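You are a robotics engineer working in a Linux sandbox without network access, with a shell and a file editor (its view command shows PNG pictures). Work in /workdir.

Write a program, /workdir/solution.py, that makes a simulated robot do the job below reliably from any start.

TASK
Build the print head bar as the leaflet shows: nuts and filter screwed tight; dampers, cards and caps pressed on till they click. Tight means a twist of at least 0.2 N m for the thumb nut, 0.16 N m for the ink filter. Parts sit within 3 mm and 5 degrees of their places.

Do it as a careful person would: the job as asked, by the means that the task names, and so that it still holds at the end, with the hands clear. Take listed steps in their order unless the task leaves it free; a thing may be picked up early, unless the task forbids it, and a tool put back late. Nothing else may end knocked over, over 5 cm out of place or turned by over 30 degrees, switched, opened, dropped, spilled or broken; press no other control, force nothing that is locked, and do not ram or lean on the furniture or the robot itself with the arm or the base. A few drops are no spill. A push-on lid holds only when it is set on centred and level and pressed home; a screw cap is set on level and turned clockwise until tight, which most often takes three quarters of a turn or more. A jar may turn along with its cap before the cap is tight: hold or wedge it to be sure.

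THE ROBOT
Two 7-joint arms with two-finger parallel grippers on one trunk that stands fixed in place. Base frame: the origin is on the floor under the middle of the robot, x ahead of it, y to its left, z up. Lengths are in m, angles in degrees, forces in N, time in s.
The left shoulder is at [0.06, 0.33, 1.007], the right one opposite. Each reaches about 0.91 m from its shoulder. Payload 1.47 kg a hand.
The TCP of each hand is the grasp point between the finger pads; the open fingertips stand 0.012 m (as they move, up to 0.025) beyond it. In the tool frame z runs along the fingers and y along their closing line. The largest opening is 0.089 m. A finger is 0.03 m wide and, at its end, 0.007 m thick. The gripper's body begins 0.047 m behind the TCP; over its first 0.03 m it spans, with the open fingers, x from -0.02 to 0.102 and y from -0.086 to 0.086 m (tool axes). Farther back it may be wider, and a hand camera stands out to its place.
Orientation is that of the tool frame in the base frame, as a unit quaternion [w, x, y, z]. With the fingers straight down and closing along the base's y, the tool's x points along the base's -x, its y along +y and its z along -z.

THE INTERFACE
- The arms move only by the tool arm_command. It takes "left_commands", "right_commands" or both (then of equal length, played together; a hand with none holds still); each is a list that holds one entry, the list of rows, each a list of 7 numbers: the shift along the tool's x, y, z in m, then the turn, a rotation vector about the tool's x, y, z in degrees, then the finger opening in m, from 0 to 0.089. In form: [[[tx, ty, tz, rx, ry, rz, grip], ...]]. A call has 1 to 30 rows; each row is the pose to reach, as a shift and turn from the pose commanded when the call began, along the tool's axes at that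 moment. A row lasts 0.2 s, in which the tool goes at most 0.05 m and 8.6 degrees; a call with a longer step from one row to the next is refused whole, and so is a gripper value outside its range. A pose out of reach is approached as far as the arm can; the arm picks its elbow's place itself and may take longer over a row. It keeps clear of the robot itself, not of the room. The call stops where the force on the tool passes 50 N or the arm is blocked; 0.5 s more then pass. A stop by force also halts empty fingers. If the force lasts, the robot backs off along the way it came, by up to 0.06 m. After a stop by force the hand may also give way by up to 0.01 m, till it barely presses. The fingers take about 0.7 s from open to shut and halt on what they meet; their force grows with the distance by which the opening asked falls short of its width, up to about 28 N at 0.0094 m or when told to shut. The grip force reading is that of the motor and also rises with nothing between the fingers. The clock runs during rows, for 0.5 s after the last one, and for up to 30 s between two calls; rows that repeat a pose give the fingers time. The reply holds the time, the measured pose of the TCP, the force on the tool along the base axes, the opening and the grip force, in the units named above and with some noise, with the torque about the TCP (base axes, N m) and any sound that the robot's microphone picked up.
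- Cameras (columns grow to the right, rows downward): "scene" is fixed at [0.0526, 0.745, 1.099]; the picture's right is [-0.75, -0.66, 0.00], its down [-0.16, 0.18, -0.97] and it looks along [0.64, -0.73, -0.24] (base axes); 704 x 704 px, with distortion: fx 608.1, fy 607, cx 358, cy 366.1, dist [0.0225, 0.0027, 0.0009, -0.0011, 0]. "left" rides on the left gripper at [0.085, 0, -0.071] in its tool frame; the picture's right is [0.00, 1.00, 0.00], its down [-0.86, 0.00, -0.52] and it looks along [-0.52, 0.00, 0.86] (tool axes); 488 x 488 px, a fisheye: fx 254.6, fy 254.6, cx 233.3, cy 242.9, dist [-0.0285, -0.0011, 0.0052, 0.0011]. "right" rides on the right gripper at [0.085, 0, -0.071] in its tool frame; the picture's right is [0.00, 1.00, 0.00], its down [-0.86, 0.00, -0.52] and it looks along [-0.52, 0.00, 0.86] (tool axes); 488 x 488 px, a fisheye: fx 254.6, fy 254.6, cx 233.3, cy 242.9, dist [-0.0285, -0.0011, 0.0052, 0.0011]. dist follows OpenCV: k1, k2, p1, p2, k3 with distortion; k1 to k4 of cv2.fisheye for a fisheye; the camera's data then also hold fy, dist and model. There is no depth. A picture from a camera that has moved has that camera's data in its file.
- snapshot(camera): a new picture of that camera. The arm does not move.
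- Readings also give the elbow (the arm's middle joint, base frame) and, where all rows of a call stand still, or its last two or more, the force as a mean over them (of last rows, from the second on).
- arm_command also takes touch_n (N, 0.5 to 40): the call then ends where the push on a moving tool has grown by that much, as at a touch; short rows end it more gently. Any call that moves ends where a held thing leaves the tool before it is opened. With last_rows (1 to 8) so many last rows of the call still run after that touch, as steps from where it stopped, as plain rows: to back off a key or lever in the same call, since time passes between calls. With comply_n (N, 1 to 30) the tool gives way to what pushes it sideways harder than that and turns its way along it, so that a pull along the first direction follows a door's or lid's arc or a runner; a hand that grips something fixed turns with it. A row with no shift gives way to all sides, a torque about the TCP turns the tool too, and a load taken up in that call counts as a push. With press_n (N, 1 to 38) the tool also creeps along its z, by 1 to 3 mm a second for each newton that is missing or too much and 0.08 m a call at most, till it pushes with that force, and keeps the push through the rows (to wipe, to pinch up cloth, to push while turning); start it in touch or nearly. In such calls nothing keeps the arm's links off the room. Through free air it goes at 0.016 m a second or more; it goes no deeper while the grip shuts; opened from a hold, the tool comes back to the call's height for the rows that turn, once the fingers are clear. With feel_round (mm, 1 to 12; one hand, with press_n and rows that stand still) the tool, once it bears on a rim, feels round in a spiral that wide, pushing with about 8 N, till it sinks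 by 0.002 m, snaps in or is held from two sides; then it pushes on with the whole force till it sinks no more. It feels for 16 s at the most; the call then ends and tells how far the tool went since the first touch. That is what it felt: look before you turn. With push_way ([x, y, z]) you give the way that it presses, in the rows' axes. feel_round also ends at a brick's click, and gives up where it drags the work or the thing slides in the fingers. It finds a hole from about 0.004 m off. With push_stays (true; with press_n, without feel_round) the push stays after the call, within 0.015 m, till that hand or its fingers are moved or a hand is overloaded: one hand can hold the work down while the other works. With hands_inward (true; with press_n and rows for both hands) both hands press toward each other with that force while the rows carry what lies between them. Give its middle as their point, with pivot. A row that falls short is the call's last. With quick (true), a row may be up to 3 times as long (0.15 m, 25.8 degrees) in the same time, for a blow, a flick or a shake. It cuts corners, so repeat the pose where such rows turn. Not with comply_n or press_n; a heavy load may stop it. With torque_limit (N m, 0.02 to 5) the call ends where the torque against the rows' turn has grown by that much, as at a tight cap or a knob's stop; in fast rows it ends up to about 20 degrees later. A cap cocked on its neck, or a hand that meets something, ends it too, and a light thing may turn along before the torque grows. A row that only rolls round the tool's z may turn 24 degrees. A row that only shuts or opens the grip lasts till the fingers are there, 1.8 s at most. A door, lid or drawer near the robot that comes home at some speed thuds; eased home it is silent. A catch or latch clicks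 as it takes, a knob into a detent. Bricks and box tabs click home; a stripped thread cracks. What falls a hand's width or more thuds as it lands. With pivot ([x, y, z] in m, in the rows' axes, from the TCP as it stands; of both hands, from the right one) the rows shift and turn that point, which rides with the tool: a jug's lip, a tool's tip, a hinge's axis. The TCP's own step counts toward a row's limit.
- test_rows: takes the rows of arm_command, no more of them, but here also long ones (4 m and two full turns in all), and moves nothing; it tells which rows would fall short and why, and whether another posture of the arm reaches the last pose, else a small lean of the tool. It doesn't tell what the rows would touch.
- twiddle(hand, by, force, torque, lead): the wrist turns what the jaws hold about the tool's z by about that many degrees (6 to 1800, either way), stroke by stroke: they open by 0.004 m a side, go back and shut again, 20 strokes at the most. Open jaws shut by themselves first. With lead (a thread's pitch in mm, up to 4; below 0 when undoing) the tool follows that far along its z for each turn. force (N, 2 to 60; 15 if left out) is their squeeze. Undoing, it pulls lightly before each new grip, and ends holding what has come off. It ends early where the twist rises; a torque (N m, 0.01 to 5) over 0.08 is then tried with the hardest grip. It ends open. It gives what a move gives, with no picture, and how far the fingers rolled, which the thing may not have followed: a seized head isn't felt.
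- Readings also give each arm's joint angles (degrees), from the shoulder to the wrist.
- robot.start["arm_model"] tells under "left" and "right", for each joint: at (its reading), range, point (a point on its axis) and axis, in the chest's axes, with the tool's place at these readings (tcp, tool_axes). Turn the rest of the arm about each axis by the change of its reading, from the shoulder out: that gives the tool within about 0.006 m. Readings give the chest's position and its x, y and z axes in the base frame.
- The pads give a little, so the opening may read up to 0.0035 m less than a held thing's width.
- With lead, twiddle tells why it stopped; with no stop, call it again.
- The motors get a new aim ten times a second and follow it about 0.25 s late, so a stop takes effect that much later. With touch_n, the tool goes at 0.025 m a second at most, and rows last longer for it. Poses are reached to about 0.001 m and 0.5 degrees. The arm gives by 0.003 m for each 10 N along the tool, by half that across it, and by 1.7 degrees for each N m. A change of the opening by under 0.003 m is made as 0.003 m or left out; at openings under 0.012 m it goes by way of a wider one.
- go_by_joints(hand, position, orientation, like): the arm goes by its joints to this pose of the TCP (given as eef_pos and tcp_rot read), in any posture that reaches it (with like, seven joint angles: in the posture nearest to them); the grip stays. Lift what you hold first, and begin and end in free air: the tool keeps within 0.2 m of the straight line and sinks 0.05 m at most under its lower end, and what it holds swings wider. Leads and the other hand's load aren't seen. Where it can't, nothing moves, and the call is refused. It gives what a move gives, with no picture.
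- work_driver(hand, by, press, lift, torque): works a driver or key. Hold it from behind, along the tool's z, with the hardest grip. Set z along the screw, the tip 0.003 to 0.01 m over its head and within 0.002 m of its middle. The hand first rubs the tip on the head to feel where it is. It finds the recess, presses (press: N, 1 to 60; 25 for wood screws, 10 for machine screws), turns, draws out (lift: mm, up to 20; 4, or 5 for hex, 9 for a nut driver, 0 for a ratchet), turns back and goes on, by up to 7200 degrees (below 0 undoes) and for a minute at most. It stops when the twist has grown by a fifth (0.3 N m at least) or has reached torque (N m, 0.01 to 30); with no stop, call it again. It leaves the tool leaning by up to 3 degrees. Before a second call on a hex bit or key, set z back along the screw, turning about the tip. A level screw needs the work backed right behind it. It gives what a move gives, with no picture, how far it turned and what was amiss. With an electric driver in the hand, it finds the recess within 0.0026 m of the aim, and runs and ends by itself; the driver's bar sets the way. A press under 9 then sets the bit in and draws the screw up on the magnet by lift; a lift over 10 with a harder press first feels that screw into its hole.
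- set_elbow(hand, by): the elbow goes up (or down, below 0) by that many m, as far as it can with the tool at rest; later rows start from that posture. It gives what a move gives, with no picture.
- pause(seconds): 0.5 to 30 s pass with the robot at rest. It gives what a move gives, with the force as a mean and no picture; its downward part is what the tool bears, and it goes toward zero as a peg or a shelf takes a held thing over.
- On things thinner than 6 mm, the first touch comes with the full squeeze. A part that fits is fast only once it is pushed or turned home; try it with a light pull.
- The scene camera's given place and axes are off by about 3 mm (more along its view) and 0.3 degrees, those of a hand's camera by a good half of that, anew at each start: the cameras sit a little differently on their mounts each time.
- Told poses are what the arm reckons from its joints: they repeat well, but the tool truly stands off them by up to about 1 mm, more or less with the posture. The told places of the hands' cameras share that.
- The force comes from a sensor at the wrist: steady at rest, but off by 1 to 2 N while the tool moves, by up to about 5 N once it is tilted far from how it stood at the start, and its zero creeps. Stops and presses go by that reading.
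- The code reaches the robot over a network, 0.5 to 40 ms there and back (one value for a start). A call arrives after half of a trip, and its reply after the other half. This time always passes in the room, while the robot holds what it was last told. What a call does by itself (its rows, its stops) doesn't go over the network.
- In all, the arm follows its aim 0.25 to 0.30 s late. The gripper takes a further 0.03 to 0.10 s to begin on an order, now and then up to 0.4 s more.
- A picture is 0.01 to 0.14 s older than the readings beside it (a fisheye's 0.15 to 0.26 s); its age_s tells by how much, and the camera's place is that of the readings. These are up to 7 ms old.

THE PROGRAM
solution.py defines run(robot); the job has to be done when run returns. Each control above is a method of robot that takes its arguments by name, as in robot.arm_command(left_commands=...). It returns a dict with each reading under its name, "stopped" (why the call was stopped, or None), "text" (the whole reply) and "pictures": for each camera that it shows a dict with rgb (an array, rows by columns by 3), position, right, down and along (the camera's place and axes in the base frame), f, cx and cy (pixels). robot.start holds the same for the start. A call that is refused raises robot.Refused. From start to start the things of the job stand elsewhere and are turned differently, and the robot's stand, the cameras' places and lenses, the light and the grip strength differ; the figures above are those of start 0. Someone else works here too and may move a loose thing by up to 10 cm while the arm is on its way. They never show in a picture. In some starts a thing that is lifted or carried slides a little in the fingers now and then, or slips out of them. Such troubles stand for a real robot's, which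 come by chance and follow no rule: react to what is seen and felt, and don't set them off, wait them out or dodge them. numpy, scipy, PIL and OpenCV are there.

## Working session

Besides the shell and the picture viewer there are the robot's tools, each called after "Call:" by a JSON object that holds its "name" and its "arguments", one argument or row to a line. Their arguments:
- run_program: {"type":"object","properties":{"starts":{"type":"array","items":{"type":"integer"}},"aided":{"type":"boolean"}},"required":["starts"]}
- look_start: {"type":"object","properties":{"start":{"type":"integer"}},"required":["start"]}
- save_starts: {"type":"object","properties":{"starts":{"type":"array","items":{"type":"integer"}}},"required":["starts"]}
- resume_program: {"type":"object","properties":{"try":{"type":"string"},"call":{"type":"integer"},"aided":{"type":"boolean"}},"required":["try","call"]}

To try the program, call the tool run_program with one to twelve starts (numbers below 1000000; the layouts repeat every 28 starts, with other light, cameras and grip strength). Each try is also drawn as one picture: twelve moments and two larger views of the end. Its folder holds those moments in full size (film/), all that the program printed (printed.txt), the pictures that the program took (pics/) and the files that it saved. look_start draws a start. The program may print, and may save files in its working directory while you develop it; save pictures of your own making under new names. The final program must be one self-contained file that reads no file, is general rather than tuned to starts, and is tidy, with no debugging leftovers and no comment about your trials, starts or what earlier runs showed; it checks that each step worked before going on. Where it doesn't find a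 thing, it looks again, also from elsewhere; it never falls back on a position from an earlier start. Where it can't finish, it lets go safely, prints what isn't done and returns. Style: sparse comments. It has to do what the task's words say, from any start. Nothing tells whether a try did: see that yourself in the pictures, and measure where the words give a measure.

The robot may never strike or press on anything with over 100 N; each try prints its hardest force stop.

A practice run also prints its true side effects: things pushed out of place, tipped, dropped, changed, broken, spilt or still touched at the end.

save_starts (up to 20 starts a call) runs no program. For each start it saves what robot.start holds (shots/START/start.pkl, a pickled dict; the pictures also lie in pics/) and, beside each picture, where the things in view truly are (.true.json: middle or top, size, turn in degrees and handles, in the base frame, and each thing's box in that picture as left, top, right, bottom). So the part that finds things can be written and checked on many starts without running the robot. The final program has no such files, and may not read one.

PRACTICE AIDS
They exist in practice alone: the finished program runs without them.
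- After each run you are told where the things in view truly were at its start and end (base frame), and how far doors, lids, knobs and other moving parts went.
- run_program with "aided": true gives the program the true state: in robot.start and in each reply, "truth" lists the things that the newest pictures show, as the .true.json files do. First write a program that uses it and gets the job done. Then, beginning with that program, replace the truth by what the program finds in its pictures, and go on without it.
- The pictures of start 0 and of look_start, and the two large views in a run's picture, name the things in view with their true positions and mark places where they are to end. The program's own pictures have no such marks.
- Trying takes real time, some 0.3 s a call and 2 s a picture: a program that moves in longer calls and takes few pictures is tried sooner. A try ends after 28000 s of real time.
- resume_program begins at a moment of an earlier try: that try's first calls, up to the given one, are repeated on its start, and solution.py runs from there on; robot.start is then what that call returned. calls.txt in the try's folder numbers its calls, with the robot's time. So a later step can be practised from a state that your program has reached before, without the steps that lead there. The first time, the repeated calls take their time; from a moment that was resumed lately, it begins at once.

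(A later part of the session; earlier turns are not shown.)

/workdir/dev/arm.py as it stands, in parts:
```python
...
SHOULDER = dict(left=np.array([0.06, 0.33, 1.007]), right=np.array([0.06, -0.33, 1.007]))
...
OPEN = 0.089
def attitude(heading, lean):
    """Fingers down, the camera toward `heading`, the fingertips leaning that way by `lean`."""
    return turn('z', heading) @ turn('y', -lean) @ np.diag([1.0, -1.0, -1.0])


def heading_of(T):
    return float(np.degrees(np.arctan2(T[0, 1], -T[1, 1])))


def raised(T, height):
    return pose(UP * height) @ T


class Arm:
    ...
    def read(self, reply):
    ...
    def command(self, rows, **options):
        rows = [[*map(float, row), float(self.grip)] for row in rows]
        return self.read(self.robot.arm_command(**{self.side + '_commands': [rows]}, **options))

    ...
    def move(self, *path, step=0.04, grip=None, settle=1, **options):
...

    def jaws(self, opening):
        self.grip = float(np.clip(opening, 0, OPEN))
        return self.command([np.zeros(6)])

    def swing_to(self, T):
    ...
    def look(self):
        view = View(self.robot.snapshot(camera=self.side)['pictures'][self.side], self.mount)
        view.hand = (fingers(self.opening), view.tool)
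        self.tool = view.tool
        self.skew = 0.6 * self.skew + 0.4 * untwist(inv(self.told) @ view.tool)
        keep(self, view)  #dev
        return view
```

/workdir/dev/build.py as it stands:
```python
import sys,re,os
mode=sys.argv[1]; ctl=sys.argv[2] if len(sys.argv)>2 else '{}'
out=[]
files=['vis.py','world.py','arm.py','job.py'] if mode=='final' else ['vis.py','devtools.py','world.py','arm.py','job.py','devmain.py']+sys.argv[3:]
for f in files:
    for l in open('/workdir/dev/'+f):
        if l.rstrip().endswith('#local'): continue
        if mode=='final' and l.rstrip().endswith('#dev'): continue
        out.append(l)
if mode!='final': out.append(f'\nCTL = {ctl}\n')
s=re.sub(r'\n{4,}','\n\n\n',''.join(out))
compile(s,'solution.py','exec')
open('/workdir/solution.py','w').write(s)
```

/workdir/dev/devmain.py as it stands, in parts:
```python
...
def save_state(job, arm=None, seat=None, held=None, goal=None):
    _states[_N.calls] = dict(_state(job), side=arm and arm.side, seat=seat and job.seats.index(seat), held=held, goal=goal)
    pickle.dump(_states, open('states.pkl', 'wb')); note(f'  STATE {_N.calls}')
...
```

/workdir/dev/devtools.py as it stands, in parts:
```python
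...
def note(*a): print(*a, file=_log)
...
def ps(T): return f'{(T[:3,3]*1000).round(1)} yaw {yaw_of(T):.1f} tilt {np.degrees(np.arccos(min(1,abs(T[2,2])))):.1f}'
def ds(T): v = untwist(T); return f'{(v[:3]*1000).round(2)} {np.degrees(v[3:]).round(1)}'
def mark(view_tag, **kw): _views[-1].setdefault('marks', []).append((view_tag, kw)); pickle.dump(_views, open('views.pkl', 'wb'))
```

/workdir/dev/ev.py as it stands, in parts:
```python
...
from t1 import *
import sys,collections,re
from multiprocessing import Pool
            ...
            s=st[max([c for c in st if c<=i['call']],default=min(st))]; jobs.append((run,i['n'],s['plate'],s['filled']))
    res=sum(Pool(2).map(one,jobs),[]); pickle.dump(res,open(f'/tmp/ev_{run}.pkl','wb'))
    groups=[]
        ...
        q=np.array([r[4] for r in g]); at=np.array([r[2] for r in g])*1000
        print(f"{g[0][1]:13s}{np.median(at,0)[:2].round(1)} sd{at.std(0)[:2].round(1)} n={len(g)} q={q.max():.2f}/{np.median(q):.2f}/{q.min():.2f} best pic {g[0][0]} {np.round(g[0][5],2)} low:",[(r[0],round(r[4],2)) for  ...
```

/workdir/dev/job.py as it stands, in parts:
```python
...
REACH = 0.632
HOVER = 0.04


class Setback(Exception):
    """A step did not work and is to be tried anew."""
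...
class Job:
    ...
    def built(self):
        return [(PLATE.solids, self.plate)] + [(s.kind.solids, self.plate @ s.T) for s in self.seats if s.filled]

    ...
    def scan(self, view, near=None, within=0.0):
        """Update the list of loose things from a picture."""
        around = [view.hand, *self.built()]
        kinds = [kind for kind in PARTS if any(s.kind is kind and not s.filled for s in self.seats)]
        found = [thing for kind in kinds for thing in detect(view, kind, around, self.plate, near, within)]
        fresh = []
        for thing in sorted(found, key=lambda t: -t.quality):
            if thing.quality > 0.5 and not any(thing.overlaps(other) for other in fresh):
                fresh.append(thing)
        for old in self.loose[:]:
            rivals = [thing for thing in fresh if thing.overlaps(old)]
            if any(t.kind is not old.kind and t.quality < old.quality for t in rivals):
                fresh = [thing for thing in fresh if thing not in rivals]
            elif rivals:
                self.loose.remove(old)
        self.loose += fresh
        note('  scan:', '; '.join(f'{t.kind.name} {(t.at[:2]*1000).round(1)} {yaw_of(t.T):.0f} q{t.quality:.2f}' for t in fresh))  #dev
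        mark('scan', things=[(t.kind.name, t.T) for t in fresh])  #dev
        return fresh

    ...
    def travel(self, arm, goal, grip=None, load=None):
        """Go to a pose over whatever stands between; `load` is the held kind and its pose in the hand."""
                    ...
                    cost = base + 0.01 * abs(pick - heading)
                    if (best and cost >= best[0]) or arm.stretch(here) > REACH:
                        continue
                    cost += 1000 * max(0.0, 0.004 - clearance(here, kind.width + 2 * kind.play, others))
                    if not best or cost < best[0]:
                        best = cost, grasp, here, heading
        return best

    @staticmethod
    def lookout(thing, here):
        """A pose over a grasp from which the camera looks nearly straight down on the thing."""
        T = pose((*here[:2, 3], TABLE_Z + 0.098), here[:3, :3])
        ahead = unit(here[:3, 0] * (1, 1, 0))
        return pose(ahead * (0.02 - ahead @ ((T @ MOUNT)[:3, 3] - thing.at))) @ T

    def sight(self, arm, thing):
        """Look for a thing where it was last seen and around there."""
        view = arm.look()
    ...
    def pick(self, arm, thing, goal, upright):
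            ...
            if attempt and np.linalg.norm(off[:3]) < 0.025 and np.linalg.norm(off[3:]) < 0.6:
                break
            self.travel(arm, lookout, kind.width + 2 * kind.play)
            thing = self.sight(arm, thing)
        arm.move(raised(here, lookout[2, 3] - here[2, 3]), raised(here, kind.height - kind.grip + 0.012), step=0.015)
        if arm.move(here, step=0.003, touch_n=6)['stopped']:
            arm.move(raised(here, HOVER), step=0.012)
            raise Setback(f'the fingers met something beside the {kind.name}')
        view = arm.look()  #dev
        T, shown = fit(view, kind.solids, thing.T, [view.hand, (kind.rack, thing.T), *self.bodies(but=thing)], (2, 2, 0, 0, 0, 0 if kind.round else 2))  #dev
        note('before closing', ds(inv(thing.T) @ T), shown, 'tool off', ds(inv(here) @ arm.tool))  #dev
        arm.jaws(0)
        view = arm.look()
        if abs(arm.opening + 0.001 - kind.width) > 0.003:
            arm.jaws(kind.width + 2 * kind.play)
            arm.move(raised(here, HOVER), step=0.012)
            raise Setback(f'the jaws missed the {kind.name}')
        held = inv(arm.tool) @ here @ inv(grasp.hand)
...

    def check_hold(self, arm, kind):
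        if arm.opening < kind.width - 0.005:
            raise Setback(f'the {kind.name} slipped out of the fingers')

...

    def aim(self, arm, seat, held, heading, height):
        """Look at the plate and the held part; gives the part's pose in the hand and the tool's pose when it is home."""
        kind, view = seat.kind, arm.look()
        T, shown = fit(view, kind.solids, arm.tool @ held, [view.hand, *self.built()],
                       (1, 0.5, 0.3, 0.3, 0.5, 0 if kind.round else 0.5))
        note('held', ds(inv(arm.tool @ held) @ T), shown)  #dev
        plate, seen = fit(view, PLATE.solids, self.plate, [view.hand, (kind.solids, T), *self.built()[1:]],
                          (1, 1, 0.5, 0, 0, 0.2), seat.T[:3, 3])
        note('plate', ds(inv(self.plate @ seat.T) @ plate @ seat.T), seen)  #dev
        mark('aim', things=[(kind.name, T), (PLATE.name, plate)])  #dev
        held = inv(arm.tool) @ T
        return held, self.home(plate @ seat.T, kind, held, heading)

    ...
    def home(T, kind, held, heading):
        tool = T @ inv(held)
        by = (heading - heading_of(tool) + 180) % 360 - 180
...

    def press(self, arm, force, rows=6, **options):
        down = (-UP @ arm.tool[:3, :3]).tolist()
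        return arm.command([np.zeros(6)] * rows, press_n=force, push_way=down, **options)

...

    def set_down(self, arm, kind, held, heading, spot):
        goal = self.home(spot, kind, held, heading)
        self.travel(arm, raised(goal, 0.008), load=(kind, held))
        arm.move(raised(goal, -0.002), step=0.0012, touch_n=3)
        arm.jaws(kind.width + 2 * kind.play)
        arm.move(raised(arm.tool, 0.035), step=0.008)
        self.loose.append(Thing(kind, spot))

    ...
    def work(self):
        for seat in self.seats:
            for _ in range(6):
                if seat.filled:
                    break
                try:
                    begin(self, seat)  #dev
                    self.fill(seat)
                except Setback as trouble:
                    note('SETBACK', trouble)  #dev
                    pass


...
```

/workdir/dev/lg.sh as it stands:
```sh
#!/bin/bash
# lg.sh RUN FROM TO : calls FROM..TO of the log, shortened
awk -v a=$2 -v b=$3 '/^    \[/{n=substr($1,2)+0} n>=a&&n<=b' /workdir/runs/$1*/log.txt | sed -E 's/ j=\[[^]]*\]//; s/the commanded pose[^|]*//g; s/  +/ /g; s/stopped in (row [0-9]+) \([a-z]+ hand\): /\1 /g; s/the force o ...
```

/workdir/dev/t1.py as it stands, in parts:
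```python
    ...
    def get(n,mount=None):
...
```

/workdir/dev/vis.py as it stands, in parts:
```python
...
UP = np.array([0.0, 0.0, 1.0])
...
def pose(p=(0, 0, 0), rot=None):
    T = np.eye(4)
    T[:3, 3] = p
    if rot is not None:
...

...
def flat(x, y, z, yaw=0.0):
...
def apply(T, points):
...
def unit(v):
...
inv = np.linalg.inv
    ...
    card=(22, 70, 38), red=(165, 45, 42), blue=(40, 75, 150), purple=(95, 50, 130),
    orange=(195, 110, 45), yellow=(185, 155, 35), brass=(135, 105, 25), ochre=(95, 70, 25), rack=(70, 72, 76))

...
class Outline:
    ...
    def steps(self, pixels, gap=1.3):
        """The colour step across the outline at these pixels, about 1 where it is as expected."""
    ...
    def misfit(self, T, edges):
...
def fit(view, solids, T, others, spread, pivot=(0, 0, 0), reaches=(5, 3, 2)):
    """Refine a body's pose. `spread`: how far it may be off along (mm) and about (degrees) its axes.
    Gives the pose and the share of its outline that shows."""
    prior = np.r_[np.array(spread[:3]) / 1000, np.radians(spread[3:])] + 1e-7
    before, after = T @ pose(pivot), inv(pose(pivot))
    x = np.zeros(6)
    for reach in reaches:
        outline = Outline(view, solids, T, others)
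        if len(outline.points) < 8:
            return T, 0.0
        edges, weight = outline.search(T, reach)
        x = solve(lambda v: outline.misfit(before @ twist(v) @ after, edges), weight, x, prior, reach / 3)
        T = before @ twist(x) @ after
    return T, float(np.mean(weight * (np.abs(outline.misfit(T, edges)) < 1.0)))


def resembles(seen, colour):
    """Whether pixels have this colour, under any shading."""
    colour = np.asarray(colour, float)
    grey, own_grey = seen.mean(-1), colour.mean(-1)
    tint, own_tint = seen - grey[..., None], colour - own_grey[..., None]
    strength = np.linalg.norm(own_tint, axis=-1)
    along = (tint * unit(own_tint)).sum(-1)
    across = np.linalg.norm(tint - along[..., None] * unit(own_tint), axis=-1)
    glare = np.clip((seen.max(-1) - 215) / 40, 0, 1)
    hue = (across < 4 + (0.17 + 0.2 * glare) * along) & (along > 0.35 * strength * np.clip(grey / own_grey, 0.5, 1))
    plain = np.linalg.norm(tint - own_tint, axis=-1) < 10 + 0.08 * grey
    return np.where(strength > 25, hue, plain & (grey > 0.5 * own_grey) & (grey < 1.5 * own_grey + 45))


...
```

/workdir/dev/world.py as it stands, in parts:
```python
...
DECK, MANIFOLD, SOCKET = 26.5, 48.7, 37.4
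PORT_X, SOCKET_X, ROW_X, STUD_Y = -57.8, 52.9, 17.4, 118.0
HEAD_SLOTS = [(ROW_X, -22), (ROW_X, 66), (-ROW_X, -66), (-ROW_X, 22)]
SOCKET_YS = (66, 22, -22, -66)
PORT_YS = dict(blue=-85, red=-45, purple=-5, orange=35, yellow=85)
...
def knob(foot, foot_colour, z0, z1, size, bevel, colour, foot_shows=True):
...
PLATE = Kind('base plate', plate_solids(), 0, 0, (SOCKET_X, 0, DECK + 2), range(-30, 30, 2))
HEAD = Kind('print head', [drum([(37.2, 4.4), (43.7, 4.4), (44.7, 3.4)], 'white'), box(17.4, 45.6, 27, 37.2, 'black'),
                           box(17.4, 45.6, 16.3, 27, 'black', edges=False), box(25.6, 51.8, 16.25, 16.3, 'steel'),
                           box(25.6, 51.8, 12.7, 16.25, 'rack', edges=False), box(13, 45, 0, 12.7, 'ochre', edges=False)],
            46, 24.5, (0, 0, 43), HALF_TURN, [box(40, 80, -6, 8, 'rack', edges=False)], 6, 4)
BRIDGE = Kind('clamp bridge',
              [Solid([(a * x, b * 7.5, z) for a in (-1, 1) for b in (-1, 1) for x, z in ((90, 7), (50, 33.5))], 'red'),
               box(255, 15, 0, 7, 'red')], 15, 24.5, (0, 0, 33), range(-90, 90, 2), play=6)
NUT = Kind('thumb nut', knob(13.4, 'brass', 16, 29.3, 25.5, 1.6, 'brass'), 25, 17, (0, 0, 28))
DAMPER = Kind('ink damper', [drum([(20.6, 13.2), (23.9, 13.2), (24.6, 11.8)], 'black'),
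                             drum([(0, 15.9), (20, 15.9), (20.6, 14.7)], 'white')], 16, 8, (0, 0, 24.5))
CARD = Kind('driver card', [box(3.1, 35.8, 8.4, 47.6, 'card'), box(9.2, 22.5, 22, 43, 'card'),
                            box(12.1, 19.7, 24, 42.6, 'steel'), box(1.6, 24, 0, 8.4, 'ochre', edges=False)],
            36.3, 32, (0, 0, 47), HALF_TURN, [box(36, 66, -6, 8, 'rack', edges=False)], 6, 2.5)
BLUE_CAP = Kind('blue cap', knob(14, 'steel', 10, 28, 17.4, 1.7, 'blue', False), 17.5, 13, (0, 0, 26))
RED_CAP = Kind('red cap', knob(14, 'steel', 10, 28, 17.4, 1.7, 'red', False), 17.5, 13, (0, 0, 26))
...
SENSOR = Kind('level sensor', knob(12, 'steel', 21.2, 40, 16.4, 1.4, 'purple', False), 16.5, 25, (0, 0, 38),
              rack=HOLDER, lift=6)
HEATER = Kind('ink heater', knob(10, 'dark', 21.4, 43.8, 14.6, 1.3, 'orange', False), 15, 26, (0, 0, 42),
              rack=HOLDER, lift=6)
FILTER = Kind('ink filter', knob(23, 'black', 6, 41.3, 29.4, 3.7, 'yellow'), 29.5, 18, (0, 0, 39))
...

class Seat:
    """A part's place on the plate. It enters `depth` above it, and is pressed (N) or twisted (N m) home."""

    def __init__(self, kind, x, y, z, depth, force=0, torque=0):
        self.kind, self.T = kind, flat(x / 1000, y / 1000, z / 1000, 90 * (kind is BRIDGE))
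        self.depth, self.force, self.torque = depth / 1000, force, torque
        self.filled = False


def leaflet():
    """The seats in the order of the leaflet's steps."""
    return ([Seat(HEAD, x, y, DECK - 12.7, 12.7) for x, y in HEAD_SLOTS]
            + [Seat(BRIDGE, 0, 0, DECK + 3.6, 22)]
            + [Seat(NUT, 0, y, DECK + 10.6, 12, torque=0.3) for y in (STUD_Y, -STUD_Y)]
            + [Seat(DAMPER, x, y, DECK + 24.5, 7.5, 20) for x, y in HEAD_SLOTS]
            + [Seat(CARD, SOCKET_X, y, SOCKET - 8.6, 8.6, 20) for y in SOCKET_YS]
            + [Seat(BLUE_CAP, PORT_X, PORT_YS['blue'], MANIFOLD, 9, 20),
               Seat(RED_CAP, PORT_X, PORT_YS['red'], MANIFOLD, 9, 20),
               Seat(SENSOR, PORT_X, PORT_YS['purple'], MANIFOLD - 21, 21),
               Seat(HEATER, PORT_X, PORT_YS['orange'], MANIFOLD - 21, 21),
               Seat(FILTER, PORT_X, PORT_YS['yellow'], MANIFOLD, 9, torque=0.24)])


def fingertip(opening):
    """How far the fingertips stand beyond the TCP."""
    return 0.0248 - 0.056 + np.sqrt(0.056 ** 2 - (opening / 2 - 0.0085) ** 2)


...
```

```bash
cd /workdir/dev; python3 - <<'E'
import re
s=open('vis.py').read()
s=s.replace("brass=(135, 105, 25)","brass=(130, 112, 42)")
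s=s.replace("glare = np.clip((seen.max(-1) - 215) / 40, 0, 1)","glare = np.clip((seen.max(-1) - 195) / 25, 0, 1)")
s=s.replace("(0.17 + 0.2 * glare)","(0.17 + 0.25 * glare)")
s=s.replace("return T, float(np.mean(weight * (np.abs(outline.misfit(T, edges)) < 1.0)))","return T, float(np.mean(np.minimum(2 * weight, 1) * (np.abs(outline.misfit(T, edges)) < 1.5)))")
open('vis.py','w').write(s)
s=open('world.py').read()
s=s.replace("knob(13.4, 'brass', 16, 29.3, 25.5, 1.6, 'brass')","knob(13.4, 'brass', 16, 29.3, 25.0, 1.4, 'brass')")
open('world.py','w').write(s)
s=open('ev.py').read()
s=s.replace("res=sum(Pool(2).map(one,jobs),[])","res=sum(Pool(2).map(one,jobs[::int(os.environ.get('EVERY',1))]),[])").replace("import sys,","import os,sys,")
s=s.replace("if r[4]<.5][:4]","if r[4]<.6][:4]")
open('ev.py','w').write(s)
E
EVERY=2 timeout 550 python3 ev.py 014_start2 013_start3
```

```text
blue cap     [ 631.3 -395.1] sd[0.5 0.3] n=10 q=1.00/1.00/0.98 best pic 46 [1.   1.   0.53] low: []
clamp bridge [523.4 -39.9] sd[1.5 2.8] n=7 q=0.97/0.88/0.80 best pic 40 [1.   0.95 0.51] low: []
clamp bridge [523.5 -20. ] sd[1.3 2. ] n=5 q=0.91/0.73/0.66 best pic 40 [0.93 0.97 0.51] low: []
clamp bridge [524.2  -3.2] sd[0.9 1.6] n=4 q=0.89/0.73/0.60 best pic 10 [0.97 0.84 0.31] low: []
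clamp bridge [523.1 -51.8] sd[1.2 2.3] n=3 q=0.89/0.81/0.63 best pic 40 [0.92 0.94 0.45] low: 
clamp bridge [522.6 -69.9] sd[1.5 2.1] n=2 q=0.76/0.64/0.51 best pic 44 [0.9  0.72 0.34] low: 
clamp bridge [ 681.6 -164. ] sd[0. 0.] n=1 q=0.76/0.76/0.76 best pic 79 [1.   0.58 0.43] low: 
clamp bridge [525.4 -57.9] sd[1.9 0.1] n=3 q=0.76/0.73/0.60 best pic 46 [0.87 0.76 0.3 ] low: 
clamp bridge [524.  -83.9] sd[0. 0.] n=1 q=0.75/0.75/0.75 best pic 44 [0.89 0.72 0.3 ] low: 
clamp bridge [523.7  14.8] sd[0.3 1.5] n=2 q=0.71/0.69/0.67 best pic 10 [0.77 0.86 0.27] low: 
clamp bridge [ 683.8 -148.3] sd[0. 0.] n=1 q=0.70/0.70/0.70 best pic 79 [0.92 0.58 0.28] low: 
clamp bridge [523.8 -26.1] sd[1.9 0.1] n=2 q=0.70/0.68/0.66 best pic 46 [0.82 0.73 0.26] low: 
clamp bridge [524.7  32.7] sd[1.6 0.9] n=2 q=0.66/0.64/0.61 best pic 10 [0.72 0.84 0.2 ] low: 
clamp bridge [523.9 -10.1] sd[1.9 0. ] n=2 q=0.65/0.55/0.46 best pic 46 [0.79 0.69 0.23] low: 
clamp bridge [525.2 -74. ] sd[2.  0.1] n=3 q=0.56/0.53/0.51 best pic 8 [0.68 0.69 0.25] low: 
clamp bridge [526.   8.] sd[0. 0.] n=1 q=0.56/0.56/0.56 best pic 46 [0.68 0.67 0.21] low: 
clamp bridge [521.4 -89.9] sd[0. 0.] n=1 q=0.49/0.49/0.49 best pic 8 [0.61 0.65 0.23] low: 
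driver card  [ 761.6 -349.6] sd[1. 2.] n=16 q=0.87/0.59/0.37 best pic 164 [0.93 0.88 0.32] low: [(141, np.float64(0.59)), (117, np.float64(0.59)), (129, np.float64(0.58)), (115, np.float64(0.53))]
driver card  [ 739.8 -306. ] sd[2.1 1.4] n=14 q=0.83/0.49/0.39 best pic 164 [0.91 0.84 0.41] low: [(143, np.float64(0.56)), (127, np.float64(0.52)), (139, np.float64(0.5)), (156, np.float64(0.49))]
driver card  [ 712.1 -266.2] sd[0.3 0.8] n=19 q=0.81/0.64/0.39 best pic 46 [0.88 0.85 0.41] low: [(59, np.float64(0.6)), (71, np.float64(0.58)), (139, np.float64(0.56)), (123, np.float64(0.42))]
driver card  [ 785.5 -389.8] sd[0.6 0.9] n=15 q=0.79/0.56/0.41 best pic 164 [0.89 0.8  0.34] low: [(143, np.float64(0.56)), (115, np.float64(0.54)), (129, np.float64(0.53)), (145, np.float64(0.51))]
driver card  [ 736.3 -307.4] sd[0.9 0.7] n=9 q=0.78/0.65/0.55 best pic 115 [0.84 0.87 0.46] low: [(77, np.float64(0.6)), (65, np.float64(0.58)), (71, np.float64(0.56)), (4, np.float64(0.55))]
ink damper   [521.9 283.5] sd[0.7 0.4] n=13 q=0.96/0.86/0.66 best pic 99 [1.   0.92 0.42] low: []
ink damper   [606.1 200.5] sd[0.7 0.5] n=14 q=0.96/0.92/0.74 best pic 67 [1.   0.92 0.62] low: []
ink damper   [707.2 164.8] sd[0.5 0.6] n=9 q=0.95/0.94/0.71 best pic 57 [1.   0.91 0.51] low: []
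ink damper   [584.2 422.1] sd[0.4 0.6] n=7 q=0.91/0.89/0.73 best pic 57 [0.99 0.84 0.4 ] low: []
ink damper   [560.5 118.7] sd[0. 0.] n=1 q=0.86/0.86/0.86 best pic 90 [0.97 0.8  0.55] low: 
ink damper   [843.8 -41.6] sd[0.3 1.8] n=7 q=0.50/0.41/0.36 best pic 164 [0.58 0.74 0.36] low: [(164, np.float64(0.5)), (141, np.float64(0.44)), (2, np.float64(0.42)), (46, np.float64(0.41))]
ink damper   [842.9 -21.4] sd[0.8 2.4] n=2 q=0.48/0.42/0.36 best pic 2 [0.54 0.8  0.37] low: 
ink filter   [ 634.5 -238.6] sd[1.3 0.4] n=23 q=0.98/0.91/0.76 best pic 160 [1.   0.96 0.56] low: []
ink filter   [550.5  -0.5] sd[0. 0.] n=1 q=0.85/0.85/0.85 best pic 202 [0.86 0.97 0.7 ] low: 
ink heater   [ 534.1 -283.4] sd[1.3 0.7] n=12 q=1.00/0.98/0.83 best pic 127 [1.   1.   0.45] low: []
level sensor [ 530.2 -338.7] sd[0.6 0.4] n=11 q=0.98/0.94/0.88 best pic 139 [1.   0.96 0.37] low: []
print head   [728.8 356.7] sd[0.3 0.9] n=3 q=1.00/0.95/0.77 best pic 8 [1.   0.99 0.61] low: 
print head   [722.4 291. ] sd[0.2 0.6] n=2 q=0.99/0.92/0.85 best pic 8 [1.   0.99 0.66] low: 
print head   [716.  225.5] sd[0.2 0.5] n=2 q=0.99/0.97/0.95 best pic 8 [1.   0.99 0.65] low: 
print head   [735.2 422.2] sd[0.4 1.3] n=2 q=0.97/0.96/0.95 best pic 25 [0.98 0.98 0.52] low: 
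print head   [475.7 202.9] sd[0. 0.] n=1 q=0.55/0.55/0.55 best pic 99 [0.85 0.43 0.6 ] low: 
red cap      [ 680.6 -184.7] sd[1.3 0.9] n=25 q=0.99/0.93/0.89 best pic 175 [1.   0.98 0.75] low: []
red cap      [ 683.6 -188.8] sd[0. 0.] n=1 q=0.77/0.77/0.77 best pic 131 [0.92 0.71 0.4 ] low: 
red cap      [516.4 -89.7] sd[0. 0.] n=1 q=0.54/0.54/0.54 best pic 8 [0.57 0.9  0.26] low: 
thumb nut    [540.4 241.8] sd[0.8 0.5] n=17 q=0.98/0.88/0.67 best pic 55 [1.   0.97 0.69] low: []
thumb nut    [528.  351.2] sd[0.9 0.5] n=16 q=0.92/0.81/0.65 best pic 67 [1.   0.86 0.5 ] low: []
thumb nut    [ 627.6 -234.5] sd[2.7 1.1] n=11 q=0.74/0.56/0.39 best pic 117 [0.75 0.99 0.57] low: [(115, np.float64(0.56)), (133, np.float64(0.45)), (145, np.float64(0.44)), (65, np.float64(0.43))]
thumb nut    [ 621.6 -229.1] sd[1.8 2.4] n=6 q=0.52/0.41/0.36 best pic 160 [0.52 1.   0.49] low: [(160, np.float64(0.52)), (166, np.float64(0.44)), (121, np.float64(0.41)), (131, np.float64(0.41))]
blue cap     [ 620.  -366.6] sd[0.5 0.1] n=2 q=1.00/1.00/1.00 best pic 4 [1.   1.   0.49] low: 
clamp bridge [578.4 -56.4] sd[0.7 1.5] n=6 q=0.95/0.75/0.73 best pic 8 [1.   0.91 0.42] low: []
clamp bridge [577.  -71.7] sd[0.8 1.1] n=4 q=0.88/0.55/0.52 best pic 34 [0.92 0.91 0.39] low: [(36, np.float64(0.57)), (4, np.float64(0.53)), (2, np.float64(0.52))]
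clamp bridge [577.3 -78.9] sd[0.5 1. ] n=2 q=0.87/0.71/0.54 best pic 8 [0.91 0.91 0.4 ] low: 
clamp bridge [579.3 -40.5] sd[0.6 1.4] n=6 q=0.78/0.69/0.55 best pic 34 [0.87 0.8  0.39] low: [(4, np.float64(0.56)), (2, np.float64(0.55))]
clamp bridge [580.1 -24.2] sd[0.5 0.9] n=5 q=0.68/0.51/0.44 best pic 34 [0.8  0.72 0.33] low: [(36, np.float64(0.51)), (10, np.float64(0.48)), (2, np.float64(0.44))]
clamp bridge [580.1  -8.1] sd[0.1 0.2] n=2 q=0.58/0.50/0.43 best pic 34 [0.75 0.61 0.32] low: 
clamp bridge [581.9  -0.1] sd[0. 0.] n=1 q=0.56/0.56/0.56 best pic 8 [0.74 0.58 0.32] low: 
clamp bridge [582.3  13.9] sd[0.6 1.8] n=2 q=0.49/0.48/0.47 best pic 34 [0.66 0.54 0.28] low: 
driver card  [ 747.7 -310.7] sd[1. 0.] n=2 q=0.80/0.74/0.69 best pic 4 [0.85 0.87 0.28] low: 
driver card  [ 765.3 -355.8] sd[0. 0.] n=1 q=0.79/0.79/0.79 best pic 4 [0.86 0.85 0.29] low: 
driver card  [ 731.3 -265.9] sd[0.9 0.2] n=2 q=0.77/0.73/0.69 best pic 4 [0.85 0.82 0.33] low: 
driver card  [ 781.7 -401.1] sd[0. 0.] n=1 q=0.76/0.76/0.76 best pic 4 [0.86 0.77 0.34] low: 
ink damper   [759.3 359.1] sd[0.4 1. ] n=5 q=0.98/0.91/0.82 best pic 25 [1.   0.96 0.43] low: []
ink damper   [594.4 239.8] sd[1.7 1.4] n=4 q=0.93/0.85/0.76 best pic 34 [1.   0.87 0.41] low: []
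ink damper   [518.3 200.5] sd[0.1 0.3] n=2 q=0.81/0.81/0.80 best pic 34 [0.98 0.68 0.48] low: 
ink damper   [534.  295.1] sd[0.2 0.5] n=2 q=0.79/0.78/0.77 best pic 8 [0.93 0.72 0.41] low: 
ink filter   [ 637.3 -255.9] sd[0.9 0. ] n=2 q=0.95/0.90/0.84 best pic 4 [0.99 0.92 0.47] low: 
ink heater   [ 546.9 -228.2] sd[1.  0.2] n=2 q=0.99/0.95/0.90 best pic 4 [1.   0.99 0.53] low: 
level sensor [ 541.5 -283.7] sd[0.9 0.1] n=2 q=0.94/0.93/0.91 best pic 36 [0.95 0.99 0.4 ] low: 
print head   [695.1 274.4] sd[0.2 0.1] n=2 q=0.99/0.89/0.79 best pic 8 [1.   0.99 0.64] low: 
print head   [696.8 208.6] sd[0.  0.1] n=2 q=0.99/0.94/0.90 best pic 8 [1.   0.98 0.67] low: 
print head   [693.4 340.3] sd[0.5 0.3] n=3 q=0.98/0.77/0.76 best pic 8 [0.98 1.   0.69] low: 
print head   [691.9 405.8] sd[0.4 0.9] n=4 q=0.97/0.91/0.66 best pic 8 [1.   0.94 0.7 ] low: []
print head   [692.7 371.1] sd[0.  0.8] n=2 q=0.60/0.53/0.46 best pic 8 [0.67 0.82 0.41] low: 
print head   [696.4 236.8] sd[0. 0.] n=1 q=0.60/0.60/0.60 best pic 8 [0.64 0.88 0.41] low: 
red cap      [ 657.4 -309.1] sd[0.5 0.1] n=2 q=0.95/0.90/0.84 best pic 36 [1.   0.91 0.54] low: 
red cap      [577.8 -40.1] sd[0.4 0.2] n=2 q=0.76/0.76/0.76 best pic 8 [0.79 0.94 0.33] low: 
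red cap      [575.1 -90.9] sd[0.5 0.9] n=2 q=0.75/0.70/0.65 best pic 8 [0.78 0.94 0.4 ] low: 
red cap      [583.5  29.7] sd[0. 0.] n=1 q=0.60/0.60/0.60 best pic 36 [0.67 0.81 0.29] low: 
red cap      [576.3 -75.9] sd[0. 0.] n=1 q=0.60/0.60/0.60 best pic 8 [0.62 0.94 0.3 ] low: 
red cap      [586.  72.] sd[0.2 0.1] n=2 q=0.59/0.58/0.58 best pic 8 [0.67 0.77 0.33] low: 
red cap      [576.8 -57.7] sd[0.9 2.1] n=2 q=0.56/0.56/0.56 best pic 34 [0.57 0.95 0.3 ] low: 
red cap      [578.9 -23.9] sd[0.7 0.2] n=2 q=0.55/0.53/0.51 best pic 8 [0.58 0.91 0.26] low: 
red cap      [577.3  -2.3] sd[0.4 1.9] n=2 q=0.53/0.46/0.39 best pic 36 [0.57 0.87 0.25] low: 
red cap      [ 573.8 -140.1] sd[0. 0.] n=1 q=0.50/0.50/0.50 best pic 36 [0.53 0.88 0.27] low: 
thumb nut    [564.2 137.9] sd[2.  2.1] n=4 q=0.96/0.93/0.87 best pic 8 [1.   0.93 0.63] low: []
thumb nut    [537.7 335.5] sd[0.2 0.5] n=2 q=0.77/0.76/0.76 best pic 8 [0.81 0.91 0.57] low: 
thumb nut    [ 631.7 -254.9] sd[0. 0.] n=1 q=0.65/0.65/0.65 best pic 4 [0.65 1.   0.47] low: 
```

```bash
cd /workdir/dev; python3 - <<'E'
s=open('world.py').read()
a=s.index('class Seat:'); b=s.index('def fingertip')
s=s[:a]+'''class Seat:
    """A part's place on the plate. The part meets the rim `rim` above it and, once it is in, comes to rest `entry`
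    above it, from where it is pressed till it clicks or twisted to `torque`."""

    def __init__(self, kind, x, y, z, rim, entry=0.0, clicks=False, torque=0.0):
        self.kind, self.T = kind, flat(x / 1000, y / 1000, z / 1000, 90 * (kind is BRIDGE))
        self.rim, self.entry, self.clicks, self.torque = rim / 1000, entry / 1000, clicks, torque
        self.filled = False


def leaflet():
    """The seats in the order of the leaflet's steps."""
    return ([Seat(HEAD, x, y, DECK - 12.4, 12.4) for x, y in HEAD_SLOTS]
            + [Seat(BRIDGE, 0, 0, DECK + 5.6, 17)]
            + [Seat(NUT, 0, y, DECK + 12.6, 9, 4, torque=0.3) for y in (STUD_Y, -STUD_Y)]
            + [Seat(DAMPER, x, y, DECK + 25.7, 6.5, 1.4, True) for x, y in HEAD_SLOTS]
            + [Seat(CARD, SOCKET_X, y, SOCKET - 5.1, 5.8, 1.4, True) for y in SOCKET_YS]
            + [Seat(BLUE_CAP, PORT_X, PORT_YS['blue'], MANIFOLD + 4, 6, 1.7, True),
               Seat(RED_CAP, PORT_X, PORT_YS['red'], MANIFOLD + 4, 6, 1.7, True),
               Seat(SENSOR, PORT_X, PORT_YS['purple'], MANIFOLD - 21, 21),
               Seat(HEATER, PORT_X, PORT_YS['orange'], MANIFOLD - 21, 21),
               Seat(FILTER, PORT_X, PORT_YS['yellow'], MANIFOLD + 3, 6, 2.4, torque=0.24)])


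'''+s[b:]
s=s.replace("36.3, 32, (0, 0, 47)","36.3, 38.5, (0, 0, 47)")
open('world.py','w').write(s)

s=open('arm.py').read()
s=s.replace('''    def jaws(self, opening):
        self.grip = float(np.clip(opening, 0, OPEN))
        return self.command([np.zeros(6)])
''','''    def nudge(self, shift, rows=1, **options):
        """Shift the commanded pose, whatever the arm has given way."""
        row = np.r_[shift @ self.tool[:3, :3], 0, 0, 0]
        return self.command([row * k / rows for k in range(1, rows + 1)] + [row], **options)

    def jaws(self, opening):
        self.grip = float(np.clip(opening, 0, OPEN))
        return self.command([np.zeros(6)])
''')
open('arm.py','w').write(s)

s=open('job.py').read()
a=s.index("        view = arm.look()  #dev\n        T, shown = fit(view, kind.solids, thing.T"); b=s.index('    def check_hold')
s=s[:a]+'''        before = arm.tool
        note('tool off', ds(inv(here) @ arm.tool))  #dev
        arm.jaws(0)
        if abs(arm.opening + 0.0005 - kind.width) > 0.003:
            arm.jaws(kind.width + 2 * kind.play)
            arm.move(raised(here, HOVER), step=0.012)
            raise Setback(f'the jaws missed the {kind.name}')
        held = inv(before) @ here @ inv(grasp.hand)
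        held[1, 3] = 0
        self.loose.remove(thing)
        self.load = kind, held
        arm.move(raised(arm.tool, 0.02), step=0.004, settle=0)
        self.check_hold(arm, kind)
        arm.look()  #dev
        mark('lifted', things=[(kind.name, arm.tool @ held)])  #dev
        return grasp, held, heading

'''+s[b:]
a=s.index('    def aim(self'); b=s.index('    @staticmethod\n    def home')
s=s[:a]+'''    def aim(self, arm, seat, held, heading):
        """Look at the plate; gives the tool's pose when the part is home."""
        kind, view = seat.kind, arm.look()
        plate, seen = fit(view, PLATE.solids, self.plate, [view.hand, (kind.solids, arm.tool @ held), *self.built()[1:]],
                          (1, 1, 0.5, 0, 0, 0.2), seat.T[:3, 3])
        note('plate', ds(inv(self.plate @ seat.T) @ plate @ seat.T), seen)  #dev
        mark('aim', things=[(kind.name, arm.tool @ held), (PLATE.name, plate)])  #dev
        return self.home(plate @ seat.T, kind, held, heading)

'''+s[b:]
a=s.index('    def press(self'); b=s.index('    def set_down')
s=s[:a]+'''    def feel_in(self, arm, seat, held, goal):
        """Lower the part at spots round the goal till it goes in; gives its height above the goal."""
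        part = goal @ held
        ahead = flat(*part[:3, 3], heading_of(goal))
        for a, b in HOPS:
            twisted = 0.0
            there = ahead @ flat(a, b, 0, twisted) @ inv(ahead) @ goal
            arm.move(raised(there, seat.rim + 0.003), step=0.004, settle=0)
            arm.move(raised(there, seat.entry - 0.004), step=0.0012, touch_n=6)
            self.check_hold(arm, seat.kind)
            height = arm.tool[2, 3] - goal[2, 3]
            note('hop', a * 1000, b * 1000, 'height', round(height * 1000, 1), 'at', (apply(inv(ahead), (arm.tool @ held)[:3, 3])[:2] * 1000).round(1))  #dev
            if height < seat.entry + min(0.003, (seat.rim - seat.entry) / 2):
                return True
        return False

    def press(self, arm, zero, limit):
        """Press straight down, step by step, till something clicks or the force reaches the limit."""
        start, asked, clicked = arm.tool[:3, 3], np.zeros(3), False
        outward = unit((start - SHOULDER[arm.side]) * (1, 1, 0))
        for _ in range(12):
            force = arm.force - zero
            if clicked or force[2] > limit:
                break
            shift = 0.00008 * force * (1, 1, 0) - 0.0013 * UP - 0.0002 * outward
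            clicked = 'snap' in arm.nudge(shift)['text']
            asked += shift
        note('pressed', clicked, (arm.force - zero).round(1), ((arm.tool[:3, 3] - start) * 1000).round(1))  #dev
        arm.nudge(arm.tool[:3, 3] - start - asked, 2)
        return clicked

    def insert(self, arm, seat, held, heading):
        kind, over = seat.kind, seat.rim + 0.006
        self.travel(arm, raised(self.home(self.plate @ seat.T, kind, held, heading), over), load=(kind, held))
        self.check_hold(arm, kind)
        goal = self.aim(arm, seat, held, heading)
        zero = arm.force
        save_state(self, arm, seat, held, goal)  #dev
        h = lambda: round((arm.tool[2, 3] - goal[2, 3]) * 1000, 1)  #dev
        entered = self.feel_in(arm, seat, held, goal)
        note('ENTERED', entered)  #dev
        if seat.clicks:
            self.press(arm, zero, 24)
        if seat.torque:
            arm.nudge(-0.001 * UP)
            for _ in range(2):
                reply = arm.read(self.robot.twiddle(hand=arm.side, by=1800, force=20, torque=seat.torque, lead=1.0))
                note('screwed', h())  #dev
                if 'rose to the torque' in reply['text']:
                    break
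        note('final height', h())  #dev
        arm.look()  #dev
        mark('home', things=[(kind.name, arm.tool @ held)])  #dev
        if kind is CARD and any(s.filled for s in self.seats if s.kind is CARD):
            arm.grip = arm.opening + 0.003
            arm.nudge(-0.0011 * self.plate[:3, 1])
        elif not seat.torque:
            arm.jaws(kind.width + 2 * min(kind.play, 0.003))
        arm.move(raised(arm.tool, 0.035), step=0.008)
        arm.look()  #dev
        mark('left', things=[(kind.name, self.plate @ seat.T)])  #dev
        seat.filled = True

'''+s[b:]
s=s.replace("HOVER = 0.04\n","""HOVER = 0.04
HOPS = sorted([(0.0013 * (a + b % 2 / 2), 0.0012 * b) for a in range(-4, 5) for b in range(-2, 3)],
              key=lambda spot: np.hypot(spot[0], 1.5 * spot[1]))[:19]
""")
s=s.replace("thing.quality > 0.5 and","thing.quality > 0.6 and")
s=s.replace('''            raise Setback(f'the {kind.name} slipped out of the fingers')''','''            note('SLIP', kind.name, ps(arm.tool))  #dev
            self.slip_pictures(arm)  #dev
            raise Setback(f'the {kind.name} slipped out of the fingers')''')
s=s.replace('''    def check_hold(self''','''    def slip_pictures(self, arm):  #dev
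        save_state(self)  #dev
        p = arm.tool[:3, 3]  #dev
        arm.look()  #dev
        for heading, back in ((0, 0.04), (60, 0.02), (-60, 0.02)):  #dev
            R = attitude(heading, 20)  #dev
            self.travel(arm, pose((p[0], p[1], 0.89) + R[:, 0] * (-back, -back, 0), R), OPEN)  #dev
            arm.look()  #dev

    def check_hold(self''')
open('job.py','w').write(s)
E
grep -n "def move" -A14 arm.py | head -5; grep -n "left the tool" /workdir/runs/013_start3/log.txt | cut -c1-250; ./lg.sh 013_start3 88 100 200
```

```text
64:    def move(self, *path, step=0.04, grip=None, settle=1, **options):
65-        self.grip = self.grip if grip is None else grip
66-        rows = self.rows(path, step)
67-        if len(rows) + settle > 30:
68-            if len(path) > 1:
195:    [115] t=172.7 l p=[674.2  67.8 859.1] F=[-0.4  0.   0.2] M=[-0.03, -0.06, 0.0] w=0.0 g=22.2 j=[27 46 -6 68  4 66 21] stopped in row 9 (left hand): the held thing left the tool; the commanded pose is now the measured one stopped in row 9 (left
236:    [138] t=200.7 r p=[576.7 -60.3 805.9] F=[-0.1  0.  -0.2] M=[-0.02, -0.01, 0.01] w=0.0 g=22.6 j=[ 19  31   8 103   0  44 -61] stopped in row 6 (right hand): the held thing left the tool; the commanded pose is now the measured one stopped in ro
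 [88] t=129.6 l p=[667.8 -66.8 815.5] F=[-0.3 0. -0.1] M=[0.01, -0.05, 0.01] w=51.2 g=0.0 
 [89] t=131.3 l p=[667.6 -66.5 851.1] F=[-0.2 -0.1 -0.3] M=[0.01, -0.04, 0.01] w=51.2 g=0.1 
 [90] picture 32
==== seat 3 print head t=131.3
 STATE 90
plan 0.0 0 0 [692.2 405.6 793.6] yaw -179.2 tilt 0.0 0.78 0.56
 [91] t=134.8 l p=[693.6 406. 841.8] F=[-0.1 0.2 0. ] M=[-0.03, -0.02, 0.0] w=51.2 g=0.0 
 [92] t=135.8 l p=[692.6 405.5 834. ] F=[-0.3 0. 0.1] M=[0.01, -0.03, 0.01] w=51.2 g=0.1 
 [93] picture 33
 scan: ink damper [759.3 359.5] 0 q0.70
SETBACK the print head is not where it was
==== seat 3 print head t=135.8
 STATE 93
 [94] t=136.9 l p=[692.6 405.6 840. ] F=[-0.2 0. 0.1] M=[0.0, -0.03, 0.0] w=51.2 g=0.1 
 [95] t=138.8 l p=[539.9 268.8 919.2] F=[-0.2 -0.3 -0.3] M=[0.04, -0.05, 0.03] w=88.7 g=0.1 
 [96] picture 34
 scan: print head [691.8 404.3] 2 q0.94; ink damper [593.7 239.1] 0 q0.85; clamp bridge [577. -56.2] 87 q0.81; ink damper [758.8 357.4] -0 q0.75; thumb nut [563.4 137.5] 0 q0.71; ink damper [518.2 200
 [97] t=143.1 l p=[671.3 310.3 920. ] F=[-0.1 0. 0.2] M=[0.0, -0.04, 0.01] w=88.7 g=0.0 
 [98] picture 35
 scan: print head [692. 406.6] 1 q0.92; ink damper [759.6 359.5] 0 q0.76; thumb nut [538.9 336.7] 0 q0.69; ink damper [594.5 240.7] 0 q0.67; ink damper [519.5 202.2] -0 q0.65; clamp bridge [578.8 -54.
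 [99] t=147.5 l p=[578.4 400. 959.5] F=[-0.1 0.1 -0.3] M=[0.0, -0.04, 0.0] w=88.7 g=0.1 
 [100] t=149.1 r p=[ 539.2 -268.9 919.7] F=[-0.2 -0.3 0.1] M=[0.01, -0.01, 0.01] w=88.7 g=0.0 
```

```bash
cd /workdir/dev; python3 - <<'E'
s=open('job.py').read()
s=s.replace("            for _ in range(6):\n                if seat.filled:","            for _ in range(4):\n                if seat.filled:")
s=s.replace("        self.load = kind, held\n","")
open('job.py','w').write(s)
E
python3 build.py dev "dict(resume=('014_start2',154),until=8)"
```

```text
(no output)
```

Call:
{"name": "resume_program", "arguments": {
  "try": "014_start2",
  "call": 154
}}

```text
start 2: the program ran to its end; ended at 1298 s after 1086 calls; force stops 0; side effects: none; picture: runs/015_start2/film.png
truly, at the start (base frame, m): print head middle [0.736, 0.424, 0.768], turned -95.0 degrees; print head middle [0.729, 0.358, 0.768], turned -95.0 degrees; print head middle [0.723, 0.293, 0.768], turned -95.0 degrees; print head middle [0.717, 0.227, 0.768], turned -95.0 degrees; clamp bridge middle [0.523, -0.037, 0.757], turned -91.0 degrees; ink heater middle [0.534, -0.283, 0.768], turned -95.0 degrees; level sensor middle [0.529, -0.339, 0.766], turned -95.0 degrees; ink damper middle [0.583, 0.424, 0.752], turned -59.0 degrees; ink damper middle [0.521, 0.285, 0.752], turned -57.0 degrees; ink damper middle [0.707, 0.166, 0.752], turned -91.0 degrees; ink damper middle [0.606, 0.201, 0.752], turned -116.0 degrees; thumb nut middle [0.527, 0.353, 0.755], turned -90.0 degrees; thumb nut middle [0.539, 0.243, 0.755], turned -100.0 degrees; driver card middle [0.712, -0.266, 0.77], turned -59.0 degrees; driver card middle [0.736, -0.308, 0.77], turned -59.0 degrees;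 driver card middle [0.761, -0.349, 0.77], turned -59.0 degrees
truly, at the end (base frame, m): print head middle [0.67, 0.022, 0.776], turned -88.0 degrees; print head middle [0.671, -0.066, 0.776], turned -89.0 degrees; print head middle [0.704, 0.067, 0.776], turned -89.0 degrees; print head middle [0.705, -0.021, 0.776], turned -90.0 degrees; clamp bridge middle [0.688, 0.001, 0.789], turned -89.0 degrees; ink heater middle [0.534, -0.283, 0.768], turned -95.0 degrees; level sensor middle [0.529, -0.339, 0.766], turned -95.0 degrees; ink damper middle [0.583, 0.424, 0.752], turned -59.0 degrees; ink damper middle [0.521, 0.285, 0.752], turned -57.0 degrees; ink damper middle [0.707, 0.166, 0.752], turned -91.0 degrees; ink damper middle [0.606, 0.201, 0.752], turned -116.0 degrees; thumb nut middle [0.527, 0.353, 0.755], turned -90.0 degrees; thumb nut middle [0.686, 0.119, 0.795], turned 68.0 degrees; driver card middle [0.712, -0.266, 0.77], turned -59.0 degrees; driver card middle [0.736, -0.308, 0.77], turned -59.0 degrees; driver card middle [0.761, -0.349, 0.77], turned -59.0 degrees
 999, in __init__
    self.fillFormat(data)
    ~~~~~~~~~~~~~~~^^^^^^
    max_val = np.max(abs_non_zero)
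    return _wrapreduction(a, np.maximum, 'max', axis, None, out,
                          keepdims=keepdims, initial=initial, where=where)
RecursionError: maximum recursion depth exceeded
```

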